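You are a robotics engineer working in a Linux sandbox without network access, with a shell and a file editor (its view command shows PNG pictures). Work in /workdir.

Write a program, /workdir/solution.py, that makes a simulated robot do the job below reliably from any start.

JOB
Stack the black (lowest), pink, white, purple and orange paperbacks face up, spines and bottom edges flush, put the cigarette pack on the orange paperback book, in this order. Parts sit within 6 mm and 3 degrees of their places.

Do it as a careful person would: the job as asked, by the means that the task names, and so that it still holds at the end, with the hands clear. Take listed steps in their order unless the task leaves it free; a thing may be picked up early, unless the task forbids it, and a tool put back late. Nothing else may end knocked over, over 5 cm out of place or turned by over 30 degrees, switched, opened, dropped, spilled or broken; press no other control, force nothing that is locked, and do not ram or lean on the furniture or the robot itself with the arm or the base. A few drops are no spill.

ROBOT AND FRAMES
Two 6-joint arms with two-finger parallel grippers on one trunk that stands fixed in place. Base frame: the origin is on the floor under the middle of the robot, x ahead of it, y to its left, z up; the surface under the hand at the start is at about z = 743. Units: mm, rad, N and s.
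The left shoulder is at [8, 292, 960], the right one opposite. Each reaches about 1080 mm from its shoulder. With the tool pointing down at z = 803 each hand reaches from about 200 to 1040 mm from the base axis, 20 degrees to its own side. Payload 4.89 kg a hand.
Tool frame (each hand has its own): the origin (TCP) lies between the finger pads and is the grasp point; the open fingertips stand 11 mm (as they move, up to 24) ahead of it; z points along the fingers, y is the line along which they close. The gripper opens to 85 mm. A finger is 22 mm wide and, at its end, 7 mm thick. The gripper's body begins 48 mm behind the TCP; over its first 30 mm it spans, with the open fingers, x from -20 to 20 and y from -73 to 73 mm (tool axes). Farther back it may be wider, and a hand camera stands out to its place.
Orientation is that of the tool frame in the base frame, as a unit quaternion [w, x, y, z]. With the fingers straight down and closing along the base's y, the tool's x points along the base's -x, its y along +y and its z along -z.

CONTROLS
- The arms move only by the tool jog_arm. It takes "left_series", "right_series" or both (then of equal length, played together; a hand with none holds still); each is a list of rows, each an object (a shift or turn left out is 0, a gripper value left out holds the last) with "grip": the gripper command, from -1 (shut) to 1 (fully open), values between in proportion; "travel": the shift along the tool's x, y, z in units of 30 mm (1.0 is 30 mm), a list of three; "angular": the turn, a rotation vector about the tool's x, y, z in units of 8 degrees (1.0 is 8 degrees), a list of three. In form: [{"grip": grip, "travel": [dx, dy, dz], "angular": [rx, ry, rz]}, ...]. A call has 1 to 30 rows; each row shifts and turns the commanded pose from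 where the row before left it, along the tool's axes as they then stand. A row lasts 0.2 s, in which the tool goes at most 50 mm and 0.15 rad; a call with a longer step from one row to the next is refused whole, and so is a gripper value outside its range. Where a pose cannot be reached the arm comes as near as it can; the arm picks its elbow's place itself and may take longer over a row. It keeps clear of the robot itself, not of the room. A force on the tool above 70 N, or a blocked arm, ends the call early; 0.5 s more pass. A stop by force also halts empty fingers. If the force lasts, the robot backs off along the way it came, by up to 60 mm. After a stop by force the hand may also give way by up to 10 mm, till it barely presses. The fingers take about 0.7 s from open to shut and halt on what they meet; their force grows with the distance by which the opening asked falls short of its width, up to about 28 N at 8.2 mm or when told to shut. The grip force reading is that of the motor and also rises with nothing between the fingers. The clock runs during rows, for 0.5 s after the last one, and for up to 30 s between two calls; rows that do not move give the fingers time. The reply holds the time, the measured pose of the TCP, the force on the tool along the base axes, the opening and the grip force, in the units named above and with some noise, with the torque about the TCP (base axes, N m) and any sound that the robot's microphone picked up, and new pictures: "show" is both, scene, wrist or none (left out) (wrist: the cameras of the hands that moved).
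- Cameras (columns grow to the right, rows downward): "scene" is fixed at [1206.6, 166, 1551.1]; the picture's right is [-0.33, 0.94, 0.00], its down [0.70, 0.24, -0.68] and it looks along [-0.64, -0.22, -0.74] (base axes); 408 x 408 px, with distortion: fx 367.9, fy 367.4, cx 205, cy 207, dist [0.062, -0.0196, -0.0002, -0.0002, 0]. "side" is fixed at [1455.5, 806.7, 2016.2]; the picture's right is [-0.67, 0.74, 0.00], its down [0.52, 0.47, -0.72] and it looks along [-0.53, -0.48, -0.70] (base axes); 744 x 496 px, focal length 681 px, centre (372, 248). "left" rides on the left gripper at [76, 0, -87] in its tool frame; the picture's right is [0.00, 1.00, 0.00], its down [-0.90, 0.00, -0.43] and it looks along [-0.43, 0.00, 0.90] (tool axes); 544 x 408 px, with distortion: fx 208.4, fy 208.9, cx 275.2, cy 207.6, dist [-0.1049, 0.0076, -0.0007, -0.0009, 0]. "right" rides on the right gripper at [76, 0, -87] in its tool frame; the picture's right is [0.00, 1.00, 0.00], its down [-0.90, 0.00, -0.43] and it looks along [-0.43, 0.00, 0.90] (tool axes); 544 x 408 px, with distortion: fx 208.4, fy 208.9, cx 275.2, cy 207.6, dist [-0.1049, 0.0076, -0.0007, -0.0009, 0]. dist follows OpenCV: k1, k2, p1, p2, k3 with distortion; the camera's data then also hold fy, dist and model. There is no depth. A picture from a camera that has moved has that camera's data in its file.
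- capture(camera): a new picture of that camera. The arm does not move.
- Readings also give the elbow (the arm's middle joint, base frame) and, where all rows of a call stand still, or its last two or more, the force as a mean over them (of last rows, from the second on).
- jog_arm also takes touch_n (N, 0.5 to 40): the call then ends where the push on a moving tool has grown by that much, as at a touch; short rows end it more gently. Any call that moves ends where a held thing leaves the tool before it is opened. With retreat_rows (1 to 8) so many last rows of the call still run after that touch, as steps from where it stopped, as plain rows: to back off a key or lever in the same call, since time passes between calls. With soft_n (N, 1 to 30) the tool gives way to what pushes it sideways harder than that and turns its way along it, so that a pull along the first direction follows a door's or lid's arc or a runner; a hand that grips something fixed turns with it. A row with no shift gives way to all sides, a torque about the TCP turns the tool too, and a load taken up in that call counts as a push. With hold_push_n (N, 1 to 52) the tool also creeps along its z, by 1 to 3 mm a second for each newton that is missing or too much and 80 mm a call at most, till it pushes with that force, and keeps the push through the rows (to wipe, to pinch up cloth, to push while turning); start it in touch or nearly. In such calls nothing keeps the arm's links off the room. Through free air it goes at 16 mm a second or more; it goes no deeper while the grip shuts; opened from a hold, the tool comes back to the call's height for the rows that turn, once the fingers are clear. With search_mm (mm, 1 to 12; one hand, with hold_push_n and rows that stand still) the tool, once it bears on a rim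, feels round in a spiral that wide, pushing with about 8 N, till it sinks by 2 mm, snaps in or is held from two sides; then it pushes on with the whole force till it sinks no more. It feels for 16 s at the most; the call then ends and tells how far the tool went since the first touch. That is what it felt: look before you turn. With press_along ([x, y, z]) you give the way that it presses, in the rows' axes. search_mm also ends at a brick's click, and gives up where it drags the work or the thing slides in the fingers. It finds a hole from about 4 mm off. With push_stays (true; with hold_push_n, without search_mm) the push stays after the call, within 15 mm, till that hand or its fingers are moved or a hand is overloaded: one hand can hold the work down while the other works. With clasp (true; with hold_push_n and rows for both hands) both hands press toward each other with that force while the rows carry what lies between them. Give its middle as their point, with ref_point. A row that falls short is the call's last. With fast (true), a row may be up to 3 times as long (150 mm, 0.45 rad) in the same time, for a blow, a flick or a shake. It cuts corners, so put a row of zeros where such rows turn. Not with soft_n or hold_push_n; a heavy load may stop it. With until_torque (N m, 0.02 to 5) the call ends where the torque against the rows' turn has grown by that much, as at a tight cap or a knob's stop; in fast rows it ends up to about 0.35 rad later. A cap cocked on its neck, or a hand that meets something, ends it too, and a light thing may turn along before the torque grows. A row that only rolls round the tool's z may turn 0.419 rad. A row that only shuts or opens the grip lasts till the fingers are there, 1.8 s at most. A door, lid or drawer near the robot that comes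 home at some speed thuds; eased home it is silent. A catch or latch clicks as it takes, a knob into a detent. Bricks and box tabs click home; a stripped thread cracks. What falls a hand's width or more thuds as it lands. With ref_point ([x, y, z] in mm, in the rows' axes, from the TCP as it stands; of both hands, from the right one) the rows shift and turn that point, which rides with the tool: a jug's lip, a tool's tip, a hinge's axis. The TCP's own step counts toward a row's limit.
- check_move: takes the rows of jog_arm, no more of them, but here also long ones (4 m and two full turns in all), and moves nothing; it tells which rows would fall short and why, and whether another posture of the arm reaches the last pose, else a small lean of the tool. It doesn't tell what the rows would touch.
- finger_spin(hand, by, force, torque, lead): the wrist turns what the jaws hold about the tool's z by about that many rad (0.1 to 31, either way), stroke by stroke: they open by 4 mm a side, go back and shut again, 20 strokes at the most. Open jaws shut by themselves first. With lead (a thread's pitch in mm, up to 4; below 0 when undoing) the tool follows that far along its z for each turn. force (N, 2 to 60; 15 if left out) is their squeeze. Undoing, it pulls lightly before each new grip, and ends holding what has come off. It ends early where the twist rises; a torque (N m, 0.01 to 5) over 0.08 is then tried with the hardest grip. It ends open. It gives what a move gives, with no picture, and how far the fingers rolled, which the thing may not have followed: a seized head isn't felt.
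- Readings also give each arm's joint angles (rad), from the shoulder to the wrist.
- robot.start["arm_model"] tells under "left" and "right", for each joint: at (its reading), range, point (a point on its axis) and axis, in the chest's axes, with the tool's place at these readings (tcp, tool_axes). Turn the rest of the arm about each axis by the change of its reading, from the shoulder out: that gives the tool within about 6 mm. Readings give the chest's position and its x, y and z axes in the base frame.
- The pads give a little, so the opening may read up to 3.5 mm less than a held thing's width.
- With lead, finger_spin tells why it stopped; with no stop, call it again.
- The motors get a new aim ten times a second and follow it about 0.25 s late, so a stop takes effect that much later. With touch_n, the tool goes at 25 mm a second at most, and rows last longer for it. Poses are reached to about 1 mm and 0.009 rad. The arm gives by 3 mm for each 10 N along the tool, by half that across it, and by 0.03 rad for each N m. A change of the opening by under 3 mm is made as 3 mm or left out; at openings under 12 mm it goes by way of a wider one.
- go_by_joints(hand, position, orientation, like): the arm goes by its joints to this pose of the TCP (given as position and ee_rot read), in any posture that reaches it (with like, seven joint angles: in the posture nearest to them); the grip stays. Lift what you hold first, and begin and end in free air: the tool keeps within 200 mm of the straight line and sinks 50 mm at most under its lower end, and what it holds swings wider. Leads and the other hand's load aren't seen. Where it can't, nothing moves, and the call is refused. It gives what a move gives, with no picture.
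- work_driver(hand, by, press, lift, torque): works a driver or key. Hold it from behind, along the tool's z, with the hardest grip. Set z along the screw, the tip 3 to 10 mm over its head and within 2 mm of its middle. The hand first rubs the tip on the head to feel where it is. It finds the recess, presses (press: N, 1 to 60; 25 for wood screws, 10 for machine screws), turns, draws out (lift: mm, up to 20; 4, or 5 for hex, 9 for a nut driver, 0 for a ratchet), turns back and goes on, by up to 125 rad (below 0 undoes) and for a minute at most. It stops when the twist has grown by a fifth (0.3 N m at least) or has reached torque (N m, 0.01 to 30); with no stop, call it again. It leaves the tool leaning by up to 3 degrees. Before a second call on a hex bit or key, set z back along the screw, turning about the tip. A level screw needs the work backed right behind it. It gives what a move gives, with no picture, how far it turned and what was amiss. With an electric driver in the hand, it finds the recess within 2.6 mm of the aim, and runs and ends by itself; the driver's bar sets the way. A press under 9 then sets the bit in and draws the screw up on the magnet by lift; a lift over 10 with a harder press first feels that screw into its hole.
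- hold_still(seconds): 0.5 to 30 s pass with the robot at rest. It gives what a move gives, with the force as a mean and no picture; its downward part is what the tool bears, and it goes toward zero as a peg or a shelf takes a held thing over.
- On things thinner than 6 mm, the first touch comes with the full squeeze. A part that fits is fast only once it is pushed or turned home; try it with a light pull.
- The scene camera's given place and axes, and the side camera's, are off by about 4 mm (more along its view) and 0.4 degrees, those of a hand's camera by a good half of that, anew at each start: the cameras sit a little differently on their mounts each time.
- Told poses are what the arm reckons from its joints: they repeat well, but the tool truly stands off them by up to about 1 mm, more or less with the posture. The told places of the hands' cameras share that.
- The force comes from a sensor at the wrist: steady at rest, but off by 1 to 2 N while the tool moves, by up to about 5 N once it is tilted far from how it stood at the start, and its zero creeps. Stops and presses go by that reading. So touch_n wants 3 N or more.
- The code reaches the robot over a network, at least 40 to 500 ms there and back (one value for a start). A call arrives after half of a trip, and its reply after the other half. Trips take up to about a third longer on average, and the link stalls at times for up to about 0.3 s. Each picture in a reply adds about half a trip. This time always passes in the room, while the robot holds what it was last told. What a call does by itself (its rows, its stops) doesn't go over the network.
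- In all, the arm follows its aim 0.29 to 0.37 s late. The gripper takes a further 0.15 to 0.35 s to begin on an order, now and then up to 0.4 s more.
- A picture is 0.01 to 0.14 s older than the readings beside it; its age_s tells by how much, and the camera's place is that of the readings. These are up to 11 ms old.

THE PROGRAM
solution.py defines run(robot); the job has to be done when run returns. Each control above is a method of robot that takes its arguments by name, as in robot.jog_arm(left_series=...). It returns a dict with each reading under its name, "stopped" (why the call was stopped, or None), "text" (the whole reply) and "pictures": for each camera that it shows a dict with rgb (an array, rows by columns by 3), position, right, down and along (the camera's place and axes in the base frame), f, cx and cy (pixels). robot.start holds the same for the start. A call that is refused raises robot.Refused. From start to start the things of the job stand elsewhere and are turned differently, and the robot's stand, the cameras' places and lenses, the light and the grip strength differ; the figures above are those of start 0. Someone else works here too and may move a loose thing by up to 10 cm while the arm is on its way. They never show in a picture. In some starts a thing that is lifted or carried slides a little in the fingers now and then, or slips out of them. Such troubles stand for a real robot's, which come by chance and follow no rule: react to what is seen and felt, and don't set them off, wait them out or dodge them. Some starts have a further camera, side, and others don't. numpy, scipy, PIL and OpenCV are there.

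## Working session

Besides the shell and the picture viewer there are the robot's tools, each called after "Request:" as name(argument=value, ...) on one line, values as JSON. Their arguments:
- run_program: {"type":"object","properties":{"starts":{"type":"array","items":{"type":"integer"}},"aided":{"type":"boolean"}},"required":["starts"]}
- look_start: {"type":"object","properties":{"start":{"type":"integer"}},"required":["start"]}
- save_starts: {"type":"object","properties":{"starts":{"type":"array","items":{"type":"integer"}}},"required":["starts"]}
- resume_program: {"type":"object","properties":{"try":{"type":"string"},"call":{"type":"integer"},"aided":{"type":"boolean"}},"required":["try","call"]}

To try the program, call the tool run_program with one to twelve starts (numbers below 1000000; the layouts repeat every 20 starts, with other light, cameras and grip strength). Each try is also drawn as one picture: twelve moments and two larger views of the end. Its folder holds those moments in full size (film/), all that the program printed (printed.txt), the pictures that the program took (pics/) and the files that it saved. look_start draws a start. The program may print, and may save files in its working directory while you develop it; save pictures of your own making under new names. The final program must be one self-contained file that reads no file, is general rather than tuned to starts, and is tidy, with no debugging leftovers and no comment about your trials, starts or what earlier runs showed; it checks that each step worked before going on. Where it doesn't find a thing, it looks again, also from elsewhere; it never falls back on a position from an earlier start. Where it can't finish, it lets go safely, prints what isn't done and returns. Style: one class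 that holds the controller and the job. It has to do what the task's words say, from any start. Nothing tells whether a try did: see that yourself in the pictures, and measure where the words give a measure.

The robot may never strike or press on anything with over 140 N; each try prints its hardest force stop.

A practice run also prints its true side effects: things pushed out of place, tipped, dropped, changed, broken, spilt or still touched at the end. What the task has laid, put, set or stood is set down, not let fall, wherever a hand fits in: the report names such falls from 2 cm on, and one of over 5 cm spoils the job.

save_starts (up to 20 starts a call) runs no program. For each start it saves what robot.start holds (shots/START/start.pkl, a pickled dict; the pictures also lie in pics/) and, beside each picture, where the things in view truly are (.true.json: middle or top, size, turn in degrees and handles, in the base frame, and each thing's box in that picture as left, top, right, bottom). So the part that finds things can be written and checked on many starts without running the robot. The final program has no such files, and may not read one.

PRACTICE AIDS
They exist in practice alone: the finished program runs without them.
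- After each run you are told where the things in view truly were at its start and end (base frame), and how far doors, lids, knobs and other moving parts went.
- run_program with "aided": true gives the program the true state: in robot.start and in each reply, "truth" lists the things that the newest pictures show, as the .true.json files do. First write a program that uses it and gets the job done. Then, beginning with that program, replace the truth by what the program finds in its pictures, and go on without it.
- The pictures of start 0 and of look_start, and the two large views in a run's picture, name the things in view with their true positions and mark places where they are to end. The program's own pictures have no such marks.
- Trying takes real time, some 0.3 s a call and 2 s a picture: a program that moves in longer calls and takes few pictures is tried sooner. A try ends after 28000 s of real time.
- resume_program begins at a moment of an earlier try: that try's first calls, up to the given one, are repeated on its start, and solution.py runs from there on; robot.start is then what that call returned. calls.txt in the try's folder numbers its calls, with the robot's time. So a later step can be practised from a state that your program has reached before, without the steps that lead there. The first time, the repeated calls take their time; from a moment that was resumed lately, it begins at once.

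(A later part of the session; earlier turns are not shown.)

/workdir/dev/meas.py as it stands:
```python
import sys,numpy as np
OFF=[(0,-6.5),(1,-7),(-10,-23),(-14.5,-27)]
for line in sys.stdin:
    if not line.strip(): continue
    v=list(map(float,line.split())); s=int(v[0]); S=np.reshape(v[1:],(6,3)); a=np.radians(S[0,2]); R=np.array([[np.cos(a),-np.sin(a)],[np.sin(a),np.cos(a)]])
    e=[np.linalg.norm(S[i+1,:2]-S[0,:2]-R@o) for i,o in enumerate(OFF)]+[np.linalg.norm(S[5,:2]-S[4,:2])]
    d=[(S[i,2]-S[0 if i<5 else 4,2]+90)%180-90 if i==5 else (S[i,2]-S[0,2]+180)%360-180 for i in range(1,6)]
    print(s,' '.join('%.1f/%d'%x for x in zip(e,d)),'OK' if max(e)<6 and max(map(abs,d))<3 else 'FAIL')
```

Request:
run_program(starts=[602,606,609,610,611,612,613,615,616,618])

```text
start 602: the program ran to its end; ended at 552 s after 308 calls; force stops 0; side effects: none; picture: runs/034_start602/film.png
truly, at the start (base frame, mm): black paperback book middle [729.0, -242.0, 755.0], turned 108.0 degrees; pale pink paperback book middle [652.0, -163.0, 745.0], turned 158.0 degrees; white paperback book middle [463.0, -63.0, 746.0], turned 165.0 degrees; purple paperback book middle [651.0, 176.0, 748.0], turned 78.0 degrees; orange paperback book middle [580.0, 413.0, 747.0], turned -144.0 degrees; cigarette pack middle [870.0, 63.0, 753.0], turned 149.0 degrees; cover of the black paperback book middle [730.0, -242.0, 771.0], turned to -0.0 degrees (shut 0.0, open 180.0); front half of the black paperback book middle [730.0, -242.0, 765.0], turned to -0.0 degrees (shut 0.0, open 180.0); cover of the pale pink paperback book middle [652.0, -163.0, 751.0], turned to -0.0 degrees (shut 0.0, open 180.0); front half of the pale pink paperback book middle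 [652.0, -163.0, 749.0], turned to -0.0 degrees (shut 0.0, open 180.0); cover of the purple paperback book middle [651.0, 176.0, 762.0], turned to -0.0 degrees (shut 0.0, open 180.0); front half of the purple paperback book middle [651.0, 176.0, 757.0], turned to -0.0 degrees (shut 0.0, open 180.0); cover of the white paperback book middle [463.0, -63.0, 754.0], turned to -0.0 degrees (shut 0.0, open 180.0); front half of the white paperback book middle [463.0, -63.0, 751.0], turned to -0.0 degrees (shut 0.0, open 180.0); cover of the orange paperback book middle [580.0, 413.0, 758.0], turned to -0.0 degrees (shut 0.0, open 180.0); front half of the orange paperback book middle [580.0, 413.0, 754.0], turned to -0.0 degrees (shut 0.0, open 180.0)
truly, at the end (base frame, mm): black paperback book middle [847.0, -131.0, 748.0], turned -176.0 degrees; pale pink paperback book middle [846.0, -124.0, 766.0], turned -177.0 degrees; white paperback book middle [845.0, -124.0, 776.0], turned -176.0 degrees; purple paperback book middle [857.0, -108.0, 790.0], turned -176.0 degrees; orange paperback book middle [860.0, -103.0, 809.0], turned -176.0 degrees; cigarette pack middle [860.0, -102.0, 831.0], turned -176.0 degrees; wooden book rack middle [555.0, 710.0, 808.0], turned 180.0 degrees; cover of the yellow paperback book middle [802.0, 562.0, 775.0], turned to -0.0 degrees (shut 0.0, open 180.0); front half of the yellow paperback book middle [802.0, 562.0, 772.0], turned to -0.0 degrees (shut 0.0, open 180.0); yellow paperback book middle [802.0, 562.0, 765.0], turned 86.0 degrees; cover of the blue paperback book middle [800.0, 565.0, 760.0], turned to -0.0 degrees (shut 0.0, open 180.0); front half of the blue paperback book middle [800.0, 565.0, 756.0], turned to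 -0.0 degrees (shut 0.0, open 180.0)
truly, parts that move: cover of the black paperback book turns from 0 (shut) to 180 (open) degrees: -0 at the start, -0 to -0 on the way, -0 at the end; front half of the black paperback book turns from 0 (shut) to 180 (open) degrees: -0 at the start, -0 to -0 on the way, -0 at the end; cover of the pale pink paperback book turns from 0 (shut) to 180 (open) degrees: -0 at the start, -0 to -0 on the way, -0 at the end; front half of the pale pink paperback book turns from 0 (shut) to 180 (open) degrees: -0 at the start, -0 to -0 on the way, -0 at the end; cover of the purple paperback book turns from 0 (shut) to 180 (open) degrees: -0 at the start, -0 to -0 on the way, -0 at the end; front half of the purple paperback book turns from 0 (shut) to 180 (open) degrees: -0 at the start, -0 to -0 on the way, -0 at the end; cover of the white paperback book turns from 0 (shut) to 180 (open) degrees: -0 at the start, -0 to -0 on the way, -0 at the end; front half of the white paperback book turns from 0 (shut) to 180 (open) degrees: -0 at the start, -0 to -0 on the way, -0 at the end

start 606: the program ran to its end; ended at 752 s after 401 calls; force stops 0; side effects: none; picture: runs/034_start606/film.png
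truly, at the start (base frame, mm): black paperback book middle [753.0, -227.0, 755.0], turned 92.0 degrees; pale pink paperback book middle [701.0, -129.0, 745.0], turned 142.0 degrees; white paperback book middle [604.0, 11.0, 746.0], turned 153.0 degrees; purple paperback book middle [702.0, 221.0, 748.0], turned 91.0 degrees; orange paperback book middle [810.0, 433.0, 747.0], turned -6.0 degrees; cigarette pack middle [971.0, 129.0, 753.0], turned 32.0 degrees; cover of the purple paperback book middle [702.0, 221.0, 762.0], turned to -0.0 degrees (shut 0.0, open 180.0); front half of the purple paperback book middle [702.0, 221.0, 757.0], turned to -0.0 degrees (shut 0.0, open 180.0); cover of the pale pink paperback book middle [701.0, -129.0, 751.0], turned to -0.0 degrees (shut 0.0, open 180.0); cover of the black paperback book middle [754.0, -227.0, 771.0], turned to -0.0 degrees (shut 0.0, open 180.0); front half of the pale pink paperback book middle [701.0, -129.0, 749.0], turned to -0.0 degrees (shut 0.0, open 180.0); front half of the black paperback book middle [754.0, -227.0, 765.0], turned to -0.0 degrees (shut 0.0, open 180.0); cover of the white paperback book middle [604.0, 11.0, 754.0], turned to -0.0 degrees (shut 0.0, open 180.0); front half of the white paperback book middle [604.0, 11.0, 751.0], turned to -0.0 degrees (shut 0.0, open 180.0); cover of the orange paperback book middle [810.0, 433.0, 758.0], turned to -0.0 degrees (shut 0.0, open 180.0); front half of the orange paperback book middle [810.0, 433.0, 754.0], turned to -0.0 degrees (shut 0.0, open 180.0)
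truly, at the end (base frame, mm): black paperback book middle [776.0, -98.0, 748.0], turned 164.0 degrees; pale pink paperback book middle [778.0, -92.0, 766.0], turned 164.0 degrees; white paperback book middle [778.0, -91.0, 776.0], turned 164.0 degrees; purple paperback book middle [792.0, -79.0, 790.0], turned 164.0 degrees; orange paperback book middle [799.0, -77.0, 809.0], turned 163.0 degrees; cigarette pack middle [799.0, -76.0, 831.0], turned 163.0 degrees; cigarette pack lid middle [787.0, -116.0, 834.0], turned to -0.0 degrees (shut 0.0, open 150.0); cover of the white paperback book middle [778.0, -91.0, 784.0], turned to -0.0 degrees (shut 0.0, open 180.0); front half of the white paperback book middle [778.0, -91.0, 781.0], turned to -0.0 degrees (shut 0.0, open 180.0); cover of the black paperback book middle [776.0, -98.0, 763.0], turned to -0.0 degrees (shut 0.0, open 180.0); cover of the pale pink paperback book middle [778.0, -92.0, 772.0], turned to -0.0 degrees (shut 0.0, open 180.0); front half of the pale pink paperback book middle [778.0, -92.0, 770.0], turned to -0.0 degrees (shut 0.0, open 180.0)
truly, parts that move: cover of the purple paperback book turns from 0 (shut) to 180 (open) degrees: -0 at the start, -0 to -0 on the way, -0 at the end; front half of the purple paperback book turns from 0 (shut) to 180 (open) degrees: -0 at the start, -0 to -0 on the way, -0 at the end; cover of the pale pink paperback book turns from 0 (shut) to 180 (open) degrees: -0 at the start, -0 to -0 on the way, -0 at the end; cover of the black paperback book turns from 0 (shut) to 180 (open) degrees: -0 at the start, -0 to -0 on the way, -0 at the end; front half of the pale pink paperback book turns from 0 (shut) to 180 (open) degrees: -0 at the start,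 -0 to -0 on the way, -0 at the end; front half of the black paperback book turns from 0 (shut) to 180 (open) degrees: -0 at the start, -0 to -0 on the way, -0 at the end; cover of the white paperback book turns from 0 (shut) to 180 (open) degrees: -0 at the start, -0 to -0 on the way, -0 at the end; front half of the white paperback book turns from 0 (shut) to 180 (open) degrees: -0 at the start, -0 to -0 on the way, -0 at the end

start 609: the program ran to its end; ended at 598 s after 277 calls; force stops 0; side effects: none; picture: runs/034_start609/film.png
truly, at the start (base frame, mm): black paperback book middle [783.0, -365.0, 755.0], turned 105.0 degrees; pale pink paperback book middle [709.0, -282.0, 745.0], turned 155.0 degrees; white paperback book middle [512.0, -150.0, 746.0], turned 149.0 degrees; purple paperback book middle [643.0, 76.0, 748.0], turned 102.0 degrees; orange paperback book middle [655.0, 319.0, 747.0], turned 168.0 degrees; cigarette pack middle [873.0, 54.0, 753.0], turned 169.0 degrees; cover of the purple paperback book middle [643.0, 76.0, 762.0], turned to -0.0 degrees (shut 0.0, open 180.0); front half of the purple paperback book middle [643.0, 76.0, 757.0], turned to -0.0 degrees (shut 0.0, open 180.0); cover of the white paperback book middle [512.0, -150.0, 754.0], turned to -0.0 degrees (shut 0.0, open 180.0); front half of the white paperback book middle [512.0, -150.0, 751.0], turned to -0.0 degrees (shut 0.0, open 180.0); cover of the orange paperback book middle [655.0, 319.0, 758.0], turned to -0.0 degrees (shut 0.0, open 180.0); front half of the orange paperback book middle [655.0, 319.0, 754.0], turned to -0.0 degrees (shut 0.0, open 180.0); cover of the pale pink paperback book middle [709.0, -282.0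, 751.0], turned to -0.0 degrees (shut 0.0, open 180.0); front half of the pale pink paperback book middle [709.0, -282.0, 749.0], turned to -0.0 degrees (shut 0.0, open 180.0); cigarette pack lid middle [865.0, 13.0, 756.0], turned to -0.0 degrees (shut 0.0, open 150.0); cover of the black paperback book middle [783.0, -365.0, 771.0], turned to -0.0 degrees (shut 0.0, open 180.0)
truly, at the end (base frame, mm): black paperback book middle [882.0, -131.0, 748.0], turned -162.0 degrees; pale pink paperback book middle [879.0, -124.0, 766.0], turned -161.0 degrees; white paperback book middle [879.0, -124.0, 776.0], turned -162.0 degrees; purple paperback book middle [887.0, -105.0, 790.0], turned -161.0 degrees; orange paperback book middle [888.0, -100.0, 809.0], turned -162.0 degrees; cigarette pack middle [888.0, -101.0, 831.0], turned -162.0 degrees; wooden book rack middle [605.0, 610.0, 808.0], turned 180.0 degrees; book middle [615.0, 685.0, 857.0], turned 90.0 degrees; cover of the yellow paperback book middle [852.0, 462.0, 775.0], turned to -0.0 degrees (shut 0.0, open 180.0); front half of the yellow paperback book middle [852.0, 462.0, 772.0], turned to -0.0 degrees (shut 0.0, open 180.0); yellow paperback book middle [852.0, 462.0, 765.0], turned 86.0 degrees
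truly, parts that move: cover of the purple paperback book turns from 0 (shut) to 180 (open) degrees: -0 at the start, -0 to -0 on the way, -0 at the end; front half of the purple paperback book turns from 0 (shut) to 180 (open) degrees: -0 at the start, -0 to -0 on the way, -0 at the end; cover of the white paperback book turns from 0 (shut) to 180 (open) degrees: -0 at the start, -0 to -0 on the way, -0 at the end; front half of the white paperback book turns from 0 (shut) to 180 (open) degrees: -0 at the start, -0 to -0 on the way, -0 at the end; cover of the orange paperback book turns from 0 (shut) to 180 (open) degrees: -0 at the start, -0 to -0 on the way, -0 at the end; front half of the orange paperback book turns from 0 (shut) to 180 (open) degrees: -0 at the start, -0 to -0 on the way, -0 at the end; cover of the pale pink paperback book turns from 0 (shut) to 180 (open) degrees: -0 at the start, -0 to -0 on the way, -0 at the end; front half of the pale pink paperback book turns from 0 (shut) to 180 (open) degrees: -0 at the start, -0 to -0 on the way, -0 at the end

start 610: the program ran to its end; ended at 598 s after 324 calls; force stops 0; side effects: none; picture: runs/034_start610/film.png
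truly, at the start (base frame, mm): black paperback book middle [606.0, -343.0, 755.0], turned 88.0 degrees; pale pink paperback book middle [560.0, -243.0, 745.0], turned 138.0 degrees; white paperback book middle [415.0, -110.0, 746.0], turned 154.0 degrees; purple paperback book middle [621.0, 77.0, 748.0], turned -7.0 degrees; orange paperback book middle [515.0, 362.0, 747.0], turned -90.0 degrees; cigarette pack middle [793.0, -18.0, 753.0], turned -104.0 degrees; cover of the black paperback book middle [607.0, -344.0, 771.0], turned to -0.0 degrees (shut 0.0, open 180.0); front half of the black paperback book middle [607.0, -344.0, 765.0], turned to -0.0 degrees (shut 0.0, open 180.0); cover of the purple paperback book middle [621.0, 77.0, 762.0], turned to -0.0 degrees (shut 0.0, open 180.0); cover of the pale pink paperback book middle [560.0, -243.0, 751.0], turned to -0.0 degrees (shut 0.0, open 180.0); front half of the pale pink paperback book middle [560.0, -243.0, 749.0], turned to -0.0 degrees (shut 0.0, open 180.0); front half of the purple paperback book middle [621.0, 77.0, 757.0], turned to -0.0 degrees (shut 0.0, open 180.0); cover of the white paperback book middle [415.0, -110.0, 754.0], turned to -0.0 degrees (shut 0.0, open 180.0); front half of the white paperback book middle [415.0, -110.0, 751.0], turned to -0.0 degrees (shut 0.0, open 180.0); cover of the orange paperback book middle [515.0, 362.0, 758.0], turned to -0.0 degrees (shut 0.0, open 180.0); front half of the orange paperback book middle [515.0, 362.0, 754.0], turned to -0.0 degrees (shut 0.0, open 180.0)
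truly, at the end (base frame, mm): black paperback book middle [599.0, 60.0, 748.0], turned -135.0 degrees; pale pink paperback book middle [595.0, 65.0, 766.0], turned -134.0 degrees; white paperback book middle [594.0, 65.0, 776.0], turned -134.0 degrees; purple paperback book middle [590.0, 83.0, 790.0], turned -135.0 degrees; orange paperback book middle [591.0, 88.0, 809.0], turned -135.0 degrees; cigarette pack middle [590.0, 90.0, 831.0], turned -134.0 degrees; cover of the orange paperback book middle [591.0, 88.0, 820.0], turned to -0.0 degrees (shut 0.0, open 180.0); front half of the orange paperback book middle [591.0, 88.0, 816.0], turned to -0.0 degrees (shut 0.0, open 180.0); cover of the purple paperback book middle [590.0, 83.0, 804.0], turned to -0.0 degrees (shut 0.0, open 180.0); front half of the purple paperback book middle [590.0, 83.0, 799.0], turned to -0.0 degrees (shut 0.0, open 180.0); cigarette pack lid middle [620.0, 60.0, 834.0], turned to -0.0 degrees (shut 0.0, open 150.0); wooden book rack middle [505.0, 660.0, 808.0], turned -180.0 degrees; cover of the white paperback book middle [594.0, 65.0, 784.0], turned to -0.0 degrees (shut 0.0, open 180.0); front half of the white paperback book middle [594.0, 65.0, 781.0], turned to -0.0 degrees (shut 0.0, open 180.0); cover of the pale pink paperback book middle [595.0, 65.0, 772.0], turned to -0.0 degrees (shut 0.0, open 180.0); front half of the pale pink paperback book middle [595.0, 65.0, 770.0], turned to -0.0 degrees (shut 0.0, open 180.0)
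truly, parts that move: cover of the black paperback book turns from 0 (shut) to 180 (open) degrees: -0 at the start, -0 to -0 on the way, -0 at the end; front half of the black paperback book turns from 0 (shut) to 180 (open) degrees: -0 at the start, -0 to -0 on the way, -0 at the end; cover of the purple paperback book turns from 0 (shut) to 180 (open) degrees: -0 at the start, -0 to -0 on the way, -0 at the end; cover of the pale pink paperback book turns from 0 (shut) to 180 (open) degrees: -0 at the start, -0 to -0 on the way, -0 at the end; front half of the pale pink paperback book turns from 0 (shut) to 180 (open) degrees: -0 at the start, -0 to -0 on the way, -0 at the end; front half of the purple paperback book turns from 0 (shut) to 180 (open) degrees: -0 at the start, -0 to -0 on the way, -0 at the end; cover of the white paperback book turns from 0 (shut) to 180 (open) degrees: -0 at the start, -0 to -0 on the way, -0 at the end; front half of the white paperback book turns from 0 (shut) to 180 (open) degrees: -0 at the start, -0 to -0 on the way, -0 at the end

start 611: the program ran to its end; ended at 606 s after 310 calls; force stops 0; side effects: none; picture: runs/034_start611/film.png
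truly, at the start (base frame, mm): black paperback book middle [664.0, -367.0, 755.0], turned 100.0 degrees; pale pink paperback book middle [598.0, -278.0, 745.0], turned 150.0 degrees; white paperback book middle [410.0, -158.0, 746.0], turned 157.0 degrees; purple paperback book middle [637.0, 31.0, 748.0], turned -143.0 degrees; orange paperback book middle [521.0, 313.0, 747.0], turned 29.0 degrees; cigarette pack middle [871.0, -84.0, 753.0], turned -38.0 degrees; cover of the pale pink paperback book middle [598.0, -278.0, 751.0], turned to -0.0 degrees (shut 0.0, open 180.0); front half of the pale pink paperback book middle [598.0, -278.0, 749.0], turned to -0.0 degrees (shut 0.0, open 180.0); cover of the black paperback book middle [664.0, -367.0, 771.0], turned to -0.0 degrees (shut 0.0, open 180.0); front half of the black paperback book middle [664.0, -367.0, 765.0], turned to -0.0 degrees (shut 0.0, open 180.0); cover of the white paperback book middle [410.0, -158.0, 754.0], turned to -0.0 degrees (shut 0.0, open 180.0); front half of the white paperback book middle [410.0, -158.0, 751.0], turned to -0.0 degrees (shut 0.0, open 180.0); cover of the purple paperback book middle [637.0, 31.0, 762.0], turned to -0.0 degrees (shut 0.0, open 180.0); front half of the purple paperback book middle [637.0, 31.0, 757.0], turned to -0.0 degrees (shut 0.0, open 180.0); cover of the orange paperback book middle [521.0, 313.0, 758.0], turned to -0.0 degrees (shut 0.0, open 180.0); front half of the orange paperback book middle [521.0, 313.0, 754.0], turned to -0.0 degrees (shut 0.0, open 180.0)
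truly, at the end (base frame, mm): black paperback book middle [730.0, -71.0, 748.0], turned 55.0 degrees; pale pink paperback book middle [734.0, -74.0, 766.0], turned 54.0 degrees; white paperback book middle [736.0, -74.0, 776.0], turned 54.0 degrees; purple paperback book middle [742.0, -92.0, 790.0], turned 55.0 degrees; orange paperback book middle [744.0, -97.0, 809.0], turned 55.0 degrees; cigarette pack middle [746.0, -99.0, 831.0], turned 55.0 degrees; wooden book rack middle [505.0, 610.0, 808.0], turned -180.0 degrees; book middle [515.0, 685.0, 857.0], turned 90.0 degrees; cover of the yellow paperback book middle [752.0, 462.0, 775.0], turned to -0.0 degrees (shut 0.0, open 180.0); front half of the yellow paperback book middle [752.0, 462.0, 772.0], turned to -0.0 degrees (shut 0.0, open 180.0); yellow paperback book middle [752.0, 462.0, 765.0], turned 86.0 degrees; cover of the blue paperback book middle [750.0, 465.0, 760.0], turned to -0.0 degrees (shut 0.0, open 180.0); front half of the blue paperback book middle [750.0, 465.0, 756.0], turned to -0.0 degrees (shut 0.0, open 180.0); blue paperback book middle [750.0, 465.0, 747.0], turned 94.0 degrees; cigarette pack lid middle [712.0, -75.0, 834.0], turned to -0.0 degrees (shut 0.0, open 150.0); cover of the orange paperback book middle [744.0, -97.0, 820.0], turned to -0.0 degrees (shut 0.0, open 180.0)
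truly, parts that move: cover of the pale pink paperback book turns from 0 (shut) to 180 (open) degrees: -0 at the start, -0 to -0 on the way, -0 at the end; front half of the pale pink paperback book turns from 0 (shut) to 180 (open) degrees: -0 at the start, -0 to -0 on the way, -0 at the end; cover of the black paperback book turns from 0 (shut) to 180 (open) degrees: -0 at the start, -0 to -0 on the way, -0 at the end; front half of the black paperback book turns from 0 (shut) to 180 (open) degrees: -0 at the start, -0 to -0 on the way, -0 at the end; cover of the white paperback book turns from 0 (shut) to 180 (open) degrees: -0 at the start, -0 to -0 on the way, -0 at the end; front half of the white paperback book turns from 0 (shut) to 180 (open) degrees: -0 at the start, -0 to -0 on the way, -0 at the end; cover of the purple paperback book turns from 0 (shut) to 180 (open) degrees: -0 at the start, -0 to -0 on the way, -0 at the end; front half of the purple paperback book turns from 0 (shut) to 180 (open) degrees: -0 at the start, -0 to -0 on the way, -0 at the end

start 612: the program ran to its end; ended at 530 s after 251 calls; force stops 0; side effects: none; picture: runs/034_start612/film.png
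truly, at the start (base frame, mm): black paperback book middle [657.0, -356.0, 755.0], turned 114.0 degrees; pale pink paperback book middle [572.0, -286.0, 745.0], turned 164.0 degrees; white paperback book middle [412.0, -158.0, 746.0], turned 165.0 degrees; purple paperback book middle [580.0, 75.0, 748.0], turned 78.0 degrees; orange paperback book middle [529.0, 315.0, 747.0], turned -17.0 degrees; cigarette pack middle [842.0, -80.0, 753.0], turned 50.0 degrees; cover of the black paperback book middle [658.0, -357.0, 771.0], turned to -0.0 degrees (shut 0.0, open 180.0); front half of the black paperback book middle [658.0, -357.0, 765.0], turned to -0.0 degrees (shut 0.0, open 180.0); cover of the pale pink paperback book middle [572.0, -286.0, 751.0], turned to -0.0 degrees (shut 0.0, open 180.0); cover of the purple paperback book middle [580.0, 75.0, 762.0], turned to -0.0 degrees (shut 0.0, open 180.0); front half of the pale pink paperback book middle [572.0, -286.0, 749.0], turned to -0.0 degrees (shut 0.0, open 180.0); front half of the purple paperback book middle [580.0, 75.0, 757.0], turned to -0.0 degrees (shut 0.0, open 180.0); cover of the white paperback book middle [412.0, -158.0, 754.0], turned to -0.0 degrees (shut 0.0, open 180.0); front half of the white paperback book middle [412.0, -158.0, 751.0], turned to -0.0 degrees (shut 0.0, open 180.0); cover of the orange paperback book middle [529.0, 315.0, 758.0], turned to -0.0 degrees (shut 0.0, open 180.0); front half of the orange paperback book middle [529.0, 315.0, 754.0], turned to -0.0 degrees (shut 0.0, open 180.0)
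truly, at the end (base frame, mm): black paperback book middle [758.0, -59.0, 748.0], turned 145.0 degrees; pale pink paperback book middle [762.0, -54.0, 766.0], turned 145.0 degrees; white paperback book middle [762.0, -53.0, 776.0], turned 145.0 degrees; purple paperback book middle [780.0, -46.0, 790.0], turned 145.0 degrees; orange paperback book middle [785.0, -47.0, 809.0], turned 145.0 degrees; cigarette pack middle [787.0, -46.0, 831.0], turned 146.0 degrees; wooden book rack middle [505.0, 610.0, 808.0], turned -180.0 degrees; book middle [515.0, 685.0, 857.0], turned 90.0 degrees; cover of the yellow paperback book middle [752.0, 462.0, 775.0], turned to -0.0 degrees (shut 0.0, open 180.0); front half of the yellow paperback book middle [752.0, 462.0, 772.0], turned to -0.0 degrees (shut 0.0, open 180.0); yellow paperback book middle [752.0, 462.0, 765.0], turned 86.0 degrees; cover of the blue paperback book middle [750.0, 465.0, 760.0], turned to -0.0 degrees (shut 0.0, open 180.0); front half of the blue paperback book middle [750.0, 465.0, 756.0], turned to -0.0 degrees (shut 0.0, open 180.0); blue paperback book middle [750.0, 465.0, 747.0], turned 94.0 degrees; cigarette pack lid middle [764.0, -81.0, 834.0], turned to -0.0 degrees (shut 0.0, open 150.0)
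truly, parts that move: cover of the black paperback book turns from 0 (shut) to 180 (open) degrees: -0 at the start, -0 to -0 on the way, -0 at the end; front half of the black paperback book turns from 0 (shut) to 180 (open) degrees: -0 at the start, -0 to -0 on the way, -0 at the end; cover of the pale pink paperback book turns from 0 (shut) to 180 (open) degrees: -0 at the start, -0 to -0 on the way, -0 at the end; cover of the purple paperback book turns from 0 (shut) to 180 (open) degrees: -0 at the start, -0 to -0 on the way, -0 at the end; front half of the pale pink paperback book turns from 0 (shut) to 180 (open) degrees: -0 at the start, -0 to -0 on the way, -0 at the end; front half of the purple paperback book turns from 0 (shut) to 180 (open) degrees: -0 at the start, -0 to -0 on the way, -0 at the end; cover of the white paperback book turns from 0 (shut) to 180 (open) degrees: -0 at the start, -0 to -0 on the way, -0 at the end; front half of the white paperback book turns from 0 (shut) to 180 (open) degrees: -0 at the start, -0 to -0 on the way, -0 at the end

start 613: the program ran to its end; ended at 760 s after 341 calls; force stops 0; side effects: none; picture: runs/034_start613/film.png
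truly, at the start (base frame, mm): black paperback book middle [824.0, -322.0, 755.0], turned 102.0 degrees; pale pink paperback book middle [756.0, -234.0, 745.0], turned 152.0 degrees; white paperback book middle [563.0, -90.0, 746.0], turned 149.0 degrees; purple paperback book middle [774.0, 79.0, 748.0], turned 177.0 degrees; orange paperback book middle [754.0, 348.0, 747.0], turned -102.0 degrees; cigarette pack middle [956.0, 61.0, 753.0], turned 115.0 degrees; cover of the orange paperback book middle [754.0, 348.0, 758.0], turned to -0.0 degrees (shut 0.0, open 180.0); front half of the orange paperback book middle [754.0, 348.0, 754.0], turned to -0.0 degrees (shut 0.0, open 180.0); cover of the purple paperback book middle [774.0, 79.0, 762.0], turned to -0.0 degrees (shut 0.0, open 180.0); front half of the purple paperback book middle [774.0, 79.0, 757.0], turned to -0.0 degrees (shut 0.0, open 180.0); cover of the pale pink paperback book middle [756.0, -234.0, 751.0], turned to -0.0 degrees (shut 0.0, open 180.0); front half of the pale pink paperback book middle [756.0, -234.0, 749.0], turned to -0.0 degrees (shut 0.0, open 180.0); cover of the black paperback book middle [825.0, -322.0, 771.0], turned to -0.0 degrees (shut 0.0, open 180.0); front half of the black paperback book middle [825.0, -322.0, 765.0], turned to -0.0 degrees (shut 0.0, open 180.0); cover of the white paperback book middle [563.0, -90.0, 754.0], turned to -0.0 degrees (shut 0.0, open 180.0); front half of the white paperback book middle [563.0, -90.0, 751.0], turned to -0.0 degrees (shut 0.0, open 180.0)
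truly, at the end (base frame, mm): black paperback book middle [741.0, -172.0, 748.0], turned 157.0 degrees; pale pink paperback book middle [743.0, -167.0, 766.0], turned 157.0 degrees; white paperback book middle [742.0, -165.0, 776.0], turned 157.0 degrees; purple paperback book middle [760.0, -155.0, 790.0], turned 157.0 degrees; orange paperback book middle [767.0, -153.0, 809.0], turned 157.0 degrees; cigarette pack middle [767.0, -151.0, 831.0], turned 157.0 degrees; cigarette pack lid middle [751.0, -190.0, 834.0], turned to -0.0 degrees (shut 0.0, open 150.0); cover of the white paperback book middle [742.0, -165.0, 784.0], turned to -0.0 degrees (shut 0.0, open 180.0); front half of the white paperback book middle [742.0, -165.0, 781.0], turned to -0.0 degrees (shut 0.0, open 180.0); cover of the pale pink paperback book middle [743.0, -167.0, 772.0], turned to -0.0 degrees (shut 0.0, open 180.0); cover of the black paperback book middle [741.0, -172.0, 763.0], turned to -0.0 degrees (shut 0.0, open 180.0); front half of the pale pink paperback book middle [743.0, -167.0, 770.0], turned to -0.0 degrees (shut 0.0, open 180.0); cover of the orange paperback book middle [767.0, -153.0, 820.0], turned to -0.0 degrees (shut 0.0, open 180.0); cover of the purple paperback book middle [760.0, -155.0, 804.0], turned to -0.0 degrees (shut 0.0, open 180.0); front half of the orange paperback book middle [767.0, -153.0, 816.0], turned to -0.0 degrees (shut 0.0, open 180.0); front half of the black paperback book middle [741.0, -172.0, 758.0], turned to -0.0 degrees (shut 0.0, open 180.0)
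truly, parts that move: cover of the orange paperback book turns from 0 (shut) to 180 (open) degrees: -0 at the start, -0 to -0 on the way, -0 at the end; front half of the orange paperback book turns from 0 (shut) to 180 (open) degrees: -0 at the start, -0 to -0 on the way, -0 at the end; cover of the purple paperback book turns from 0 (shut) to 180 (open) degrees: -0 at the start, -0 to -0 on the way, -0 at the end; front half of the purple paperback book turns from 0 (shut) to 180 (open) degrees: -0 at the start, -0 to -0 on the way, -0 at the end; cover of the pale pink paperback book turns from 0 (shut) to 180 (open) degrees: -0 at the start, -0 to -0 on the way, -0 at the end; front half of the pale pink paperback book turns from 0 (shut) to 180 (open) degrees: -0 at the start, -0 to -0 on the way, -0 at the end; cover of the black paperback book turns from 0 (shut) to 180 (open) degrees: -0 at the start, -0 to -0 on the way, -0 at the end; front half of the black paperback book turns from 0 (shut) to 180 (open) degrees: -0 at the start, -0 to -0 on the way, -0 at the end

start 615: the program ran to its end; ended at 678 s after 362 calls; force stops 0; side effects: none; picture: runs/034_start615/film.png
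truly, at the start (base frame, mm): black paperback book middle [776.0, -267.0, 755.0], turned 102.0 degrees; pale pink paperback book middle [707.0, -180.0, 745.0], turned 152.0 degrees; white paperback book middle [521.0, -47.0, 746.0], turned 155.0 degrees; purple paperback book middle [749.0, 174.0, 748.0], turned -88.0 degrees; orange paperback book middle [675.0, 365.0, 747.0], turned 172.0 degrees; cigarette pack middle [917.0, 32.0, 753.0], turned 40.0 degrees; cover of the orange paperback book middle [675.0, 365.0, 758.0], turned to -0.0 degrees (shut 0.0, open 180.0); front half of the orange paperback book middle [675.0, 365.0, 754.0], turned to -0.0 degrees (shut 0.0, open 180.0); cover of the purple paperback book middle [749.0, 174.0, 762.0], turned to -0.0 degrees (shut 0.0, open 180.0); front half of the purple paperback book middle [749.0, 174.0, 757.0], turned to -0.0 degrees (shut 0.0, open 180.0); cover of the pale pink paperback book middle [707.0, -180.0, 751.0], turned to -0.0 degrees (shut 0.0, open 180.0); front half of the pale pink paperback book middle [707.0, -180.0, 749.0], turned to -0.0 degrees (shut 0.0, open 180.0); cover of the white paperback book middle [521.0, -47.0, 754.0], turned to -0.0 degrees (shut 0.0, open 180.0); front half of the white paperback book middle [521.0, -47.0, 751.0], turned to -0.0 degrees (shut 0.0, open 180.0); cover of the black paperback book middle [777.0, -268.0, 771.0], turned to -0.0 degrees (shut 0.0, open 180.0); front half of the black paperback book middle [776.0, -268.0, 765.0], turned to -0.0 degrees (shut 0.0, open 180.0)
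truly, at the end (base frame, mm): black paperback book middle [759.0, -120.0, 748.0], turned -135.0 degrees; pale pink paperback book middle [755.0, -115.0, 766.0], turned -135.0 degrees; white paperback book middle [753.0, -115.0, 776.0], turned -134.0 degrees; purple paperback book middle [749.0, -97.0, 790.0], turned -135.0 degrees; orange paperback book middle [752.0, -89.0, 809.0], turned -134.0 degrees; cigarette pack middle [751.0, -90.0, 831.0], turned -134.0 degrees; cigarette pack lid middle [781.0, -119.0, 834.0], turned to -0.0 degrees (shut 0.0, open 150.0); cover of the purple paperback book middle [749.0, -97.0, 804.0], turned to -0.0 degrees (shut 0.0, open 180.0); cover of the white paperback book middle [753.0, -115.0, 784.0], turned to -0.0 degrees (shut 0.0, open 180.0); cover of the orange paperback book middle [752.0, -89.0, 820.0], turned to -0.0 degrees (shut 0.0, open 180.0); front half of the white paperback book middle [753.0, -115.0, 781.0], turned to -0.0 degrees (shut 0.0, open 180.0); front half of the purple paperback book middle [749.0, -97.0, 799.0], turned to -0.0 degrees (shut 0.0, open 180.0); front half of the orange paperback book middle [752.0, -89.0, 816.0], turned to -0.0 degrees (shut 0.0, open 180.0); cover of the pale pink paperback book middle [755.0, -115.0, 772.0], turned to -0.0 degrees (shut 0.0, open 180.0); front half of the pale pink paperback book middle [755.0, -115.0, 770.0], turned to -0.0 degrees (shut 0.0, open 180.0); wooden book rack middle [605.0, 710.0, 808.0], turned 180.0 degrees
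truly, parts that move: cover of the orange paperback book turns from 0 (shut) to 180 (open) degrees: -0 at the start, -0 to -0 on the way, -0 at the end; front half of the orange paperback book turns from 0 (shut) to 180 (open) degrees: -0 at the start, -0 to -0 on the way, -0 at the end; cover of the purple paperback book turns from 0 (shut) to 180 (open) degrees: -0 at the start, -0 to -0 on the way, -0 at the end; front half of the purple paperback book turns from 0 (shut) to 180 (open) degrees: -0 at the start, -0 to -0 on the way, -0 at the end; cover of the pale pink paperback book turns from 0 (shut) to 180 (open) degrees: -0 at the start, -0 to -0 on the way, -0 at the end; front half of the pale pink paperback book turns from 0 (shut) to 180 (open) degrees: -0 at the start, -0 to -0 on the way, -0 at the end; cover of the white paperback book turns from 0 (shut) to 180 (open) degrees: -0 at the start, -0 to -0 on the way, -0 at the end; front half of the white paperback book turns from 0 (shut) to 180 (open) degrees: -0 at the start, -0 to -0 on the way, -0 at the end

start 616: the program ran to its end; ended at 580 s after 340 calls; force stops 0; side effects: none; picture: runs/034_start616/film.png
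truly, at the start (base frame, mm): black paperback book middle [590.0, -367.0, 755.0], turned 90.0 degrees; pale pink paperback book middle [540.0, -268.0, 745.0], turned 140.0 degrees; white paperback book middle [388.0, -136.0, 746.0], turned 139.0 degrees; purple paperback book middle [491.0, 113.0, 748.0], turned 73.0 degrees; orange paperback book middle [491.0, 308.0, 747.0], turned -85.0 degrees; cigarette pack middle [795.0, -115.0, 753.0], turned 66.0 degrees; cover of the purple paperback book middle [491.0, 113.0, 762.0], turned to -0.0 degrees (shut 0.0, open 180.0); front half of the purple paperback book middle [491.0, 113.0, 757.0], turned to -0.0 degrees (shut 0.0, open 180.0); cover of the black paperback book middle [590.0, -368.0, 771.0], turned to -0.0 degrees (shut 0.0, open 180.0); front half of the black paperback book middle [590.0, -368.0, 765.0], turned to -0.0 degrees (shut 0.0, open 180.0); cover of the orange paperback book middle [491.0, 308.0, 758.0], turned to -0.0 degrees (shut 0.0, open 180.0); front half of the orange paperback book middle [491.0, 308.0, 754.0], turned to -0.0 degrees (shut 0.0, open 180.0); cover of the pale pink paperback book middle [540.0, -268.0, 751.0], turned to -0.0 degrees (shut 0.0, open 180.0); front half of the pale pink paperback book middle [540.0, -268.0, 749.0], turned to -0.0 degrees (shut 0.0, open 180.0); cigarette pack lid middle [756.0, -99.0, 756.0], turned to -0.0 degrees (shut 0.0, open 150.0); cover of the white paperback book middle [388.0, -136.0, 754.0], turned to -0.0 degrees (shut 0.0, open 180.0)
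truly, at the end (base frame, mm): black paperback book middle [680.0, -19.0, 748.0], turned 135.0 degrees; pale pink paperback book middle [684.0, -16.0, 766.0], turned 135.0 degrees; white paperback book middle [683.0, -15.0, 776.0], turned 135.0 degrees; purple paperback book middle [703.0, -9.0, 790.0], turned 136.0 degrees; orange paperback book middle [708.0, -10.0, 809.0], turned 135.0 degrees; cigarette pack middle [708.0, -10.0, 831.0], turned 135.0 degrees; wooden book rack middle [455.0, 610.0, 808.0], turned -180.0 degrees; cover of the yellow paperback book middle [702.0, 462.0, 775.0], turned to -0.0 degrees (shut 0.0, open 180.0); front half of the yellow paperback book middle [702.0, 462.0, 772.0], turned to -0.0 degrees (shut 0.0, open 180.0); yellow paperback book middle [702.0, 462.0, 765.0], turned 86.0 degrees; cover of the blue paperback book middle [700.0, 465.0, 760.0], turned to -0.0 degrees (shut 0.0, open 180.0); front half of the blue paperback book middle [700.0, 465.0, 756.0], turned to -0.0 degrees (shut 0.0, open 180.0); blue paperback book middle [700.0, 465.0, 747.0], turned 94.0 degrees; book middle [465.0, 685.0, 857.0], turned 90.0 degrees; cigarette pack lid middle [679.0, -40.0, 834.0], turned to -0.0 degrees (shut 0.0, open 150.0); cover of the white paperback book middle [683.0, -15.0, 784.0], turned to -0.0 degrees (shut 0.0, open 180.0)
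truly, parts that move: cover of the purple paperback book turns from 0 (shut) to 180 (open) degrees: -0 at the start, -0 to -0 on the way, -0 at the end; front half of the purple paperback book turns from 0 (shut) to 180 (open) degrees: -0 at the start, -0 to -0 on the way, -0 at the end; cover of the black paperback book turns from 0 (shut) to 180 (open) degrees: -0 at the start, -0 to -0 on the way, -0 at the end; front half of the black paperback book turns from 0 (shut) to 180 (open) degrees: -0 at the start, -0 to -0 on the way, -0 at the end; cover of the orange paperback book turns from 0 (shut) to 180 (open) degrees: -0 at the start, -0 to -0 on the way, -0 at the end; front half of the orange paperback book turns from 0 (shut) to 180 (open) degrees: -0 at the start, -0 to -0 on the way, -0 at the end; cover of the pale pink paperback book turns from 0 (shut) to 180 (open) degrees: -0 at the start, -0 to -0 on the way, -0 at the end; front half of the pale pink paperback book turns from 0 (shut) to 180 (open) degrees: -0 at the start, -0 to -0 on the way, -0 at the end

start 618: the program ran to its end; ended at 591 s after 315 calls; force stops 0; side effects: none; picture: runs/034_start618/film.png
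truly, at the start (base frame, mm): black paperback book middle [668.0, -282.0, 755.0], turned 103.0 degrees; pale pink paperback book middle [598.0, -195.0, 745.0], turned 153.0 degrees; white paperback book middle [410.0, -59.0, 746.0], turned 157.0 degrees; purple paperback book middle [588.0, 160.0, 748.0], turned 81.0 degrees; orange paperback book middle [644.0, 394.0, 747.0], turned -67.0 degrees; cigarette pack middle [766.0, 188.0, 753.0], turned -91.0 degrees; cover of the orange paperback book middle [644.0, 394.0, 758.0], turned to -0.0 degrees (shut 0.0, open 180.0); front half of the orange paperback book middle [644.0, 394.0, 754.0], turned to -0.0 degrees (shut 0.0, open 180.0); cover of the purple paperback book middle [588.0, 160.0, 762.0], turned to -0.0 degrees (shut 0.0, open 180.0); front half of the purple paperback book middle [588.0, 160.0, 757.0], turned to -0.0 degrees (shut 0.0, open 180.0); cover of the pale pink paperback book middle [598.0, -195.0, 751.0], turned to -0.0 degrees (shut 0.0, open 180.0); front half of the pale pink paperback book middle [598.0, -195.0, 749.0], turned to -0.0 degrees (shut 0.0, open 180.0); cover of the black paperback book middle [668.0, -282.0, 771.0], turned to -0.0 degrees (shut 0.0, open 180.0); front half of the black paperback book middle [668.0, -282.0, 765.0], turned to -0.0 degrees (shut 0.0, open 180.0); cigarette pack lid middle [808.0, 187.0, 756.0], turned to -0.0 degrees (shut 0.0, open 150.0); cover of the white paperback book middle [410.0, -59.0, 754.0], turned to -0.0 degrees (shut 0.0, open 180.0)
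truly, at the end (base frame, mm): black paperback book middle [780.0, -21.0, 748.0], turned 60.0 degrees; pale pink paperback book middle [786.0, -26.0, 766.0], turned 61.0 degrees; white paperback book middle [786.0, -25.0, 776.0], turned 60.0 degrees; purple paperback book middle [794.0, -42.0, 790.0], turned 60.0 degrees; orange paperback book middle [795.0, -49.0, 809.0], turned 60.0 degrees; cigarette pack middle [797.0, -48.0, 831.0], turned 60.0 degrees; cover of the yellow paperback book middle [752.0, 562.0, 775.0], turned to -0.0 degrees (shut 0.0, open 180.0); wooden book rack middle [505.0, 710.0, 808.0], turned 180.0 degrees; front half of the yellow paperback book middle [752.0, 562.0, 772.0], turned to -0.0 degrees (shut 0.0, open 180.0); yellow paperback book middle [752.0, 562.0, 765.0], turned 86.0 degrees; cover of the blue paperback book middle [750.0, 565.0, 760.0], turned to -0.0 degrees (shut 0.0, open 180.0); front half of the blue paperback book middle [750.0, 565.0, 756.0], turned to -0.0 degrees (shut 0.0, open 180.0); blue paperback book middle [750.0, 565.0, 747.0], turned 94.0 degrees
truly, parts that move: cover of the orange paperback book turns from 0 (shut) to 180 (open) degrees: -0 at the start, -0 to -0 on the way, -0 at the end; front half of the orange paperback book turns from 0 (shut) to 180 (open) degrees: -0 at the start, -0 to -0 on the way, -0 at the end; cover of the purple paperback book turns from 0 (shut) to 180 (open) degrees: -0 at the start, -0 to -0 on the way, -0 at the end; front half of the purple paperback book turns from 0 (shut) to 180 (open) degrees: -0 at the start, -0 to -0 on the way, -0 at the end; cover of the pale pink paperback book turns from 0 (shut) to 180 (open) degrees: -0 at the start, -0 to -0 on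 the way, -0 at the end; front half of the pale pink paperback book turns from 0 (shut) to 180 (open) degrees: -0 at the start, -0 to -0 on the way, -0 at the end; cover of the black paperback book turns from 0 (shut) to 180 (open) degrees: -0 at the start, -0 to -0 on the way, -0 at the end; front half of the black paperback book turns from 0 (shut) to 180 (open) degrees: -0 at the start, -0 to -0 on the way, -0 at the end
```

```bash
cd /workdir; cp solution.py dev/sol_034.py; python3 dev/meas.py <<E
602 847 -131 -176 846 -124 -177 845 -124 -176 857 -108 -176 860 -103 -176 860 -102 -176
606 776 -98 164 778 -92 164 778 -91 164 792 -79 164 799 -77 163 799 -76 163
609 882 -131 -162 879 -124 -161 879 -124 -162 887 -105 -161 888 -100 -162 888 -101 -162
610 599 60 -135 595 65 -134 594 65 -134 590 83 -135 591 88 -135 590 90 -134
611 730 -71 55 734 -74 54 736 -74 54 742 -92 55 744 -97 55 746 -99 55
612 758 -59 145 762 -54 145 762 -53 145 780 -46 145 785 -47 145 787 -46 146
613 741 -172 157 743 -167 157 742 -165 157 760 -155 157 767 -153 157 767 -151 157
615 759 -120 -135 755 -115 -135 753 -115 -134 749 -97 -135 752 -89 -134 751 -90 -134
616 680 -19 135 684 -16 135 683 -15 135 703 -9 136 708 -10 135 708 -10 135
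618 780 -21 60 786 -26 61 786 -25 60 794 -42 60 795 -49 60 797 -48 60
E
wc -c runs/034_*/printed.txt
```

```text
602 0.8/-1 0.5/0 1.8/0 0.4/0 1.0/0 OK
606 0.3/0 1.0/0 0.4/0 1.9/-1 1.0/0 OK
609 1.3/1 0.7/0 2.8/1 1.0/0 1.0/0 OK
610 0.7/1 1.0/1 0.4/0 1.6/0 2.2/1 OK
611 1.5/-1 0.4/-1 1.2/0 1.4/0 2.8/0 OK
612 0.4/0 0.9/0 0.6/0 1.8/0 2.2/1 OK
613 1.1/0 0.8/0 0.9/0 2.1/0 2.0/0 OK
615 0.7/0 0.8/1 0.9/0 2.5/1 1.4/0 OK
616 1.7/0 2.1/0 0.9/1 1.4/0 0.0/0 OK
618 1.8/1 1.5/0 1.2/0 2.2/0 2.2/0 OK
0 runs/034_start602/printed.txt
0 runs/034_start606/printed.txt
0 runs/034_start609/printed.txt
0 runs/034_start610/printed.txt
0 runs/034_start611/printed.txt
0 runs/034_start612/printed.txt
0 runs/034_start613/printed.txt
0 runs/034_start615/printed.txt
0 runs/034_start616/printed.txt
0 runs/034_start618/printed.txt
0 total
```

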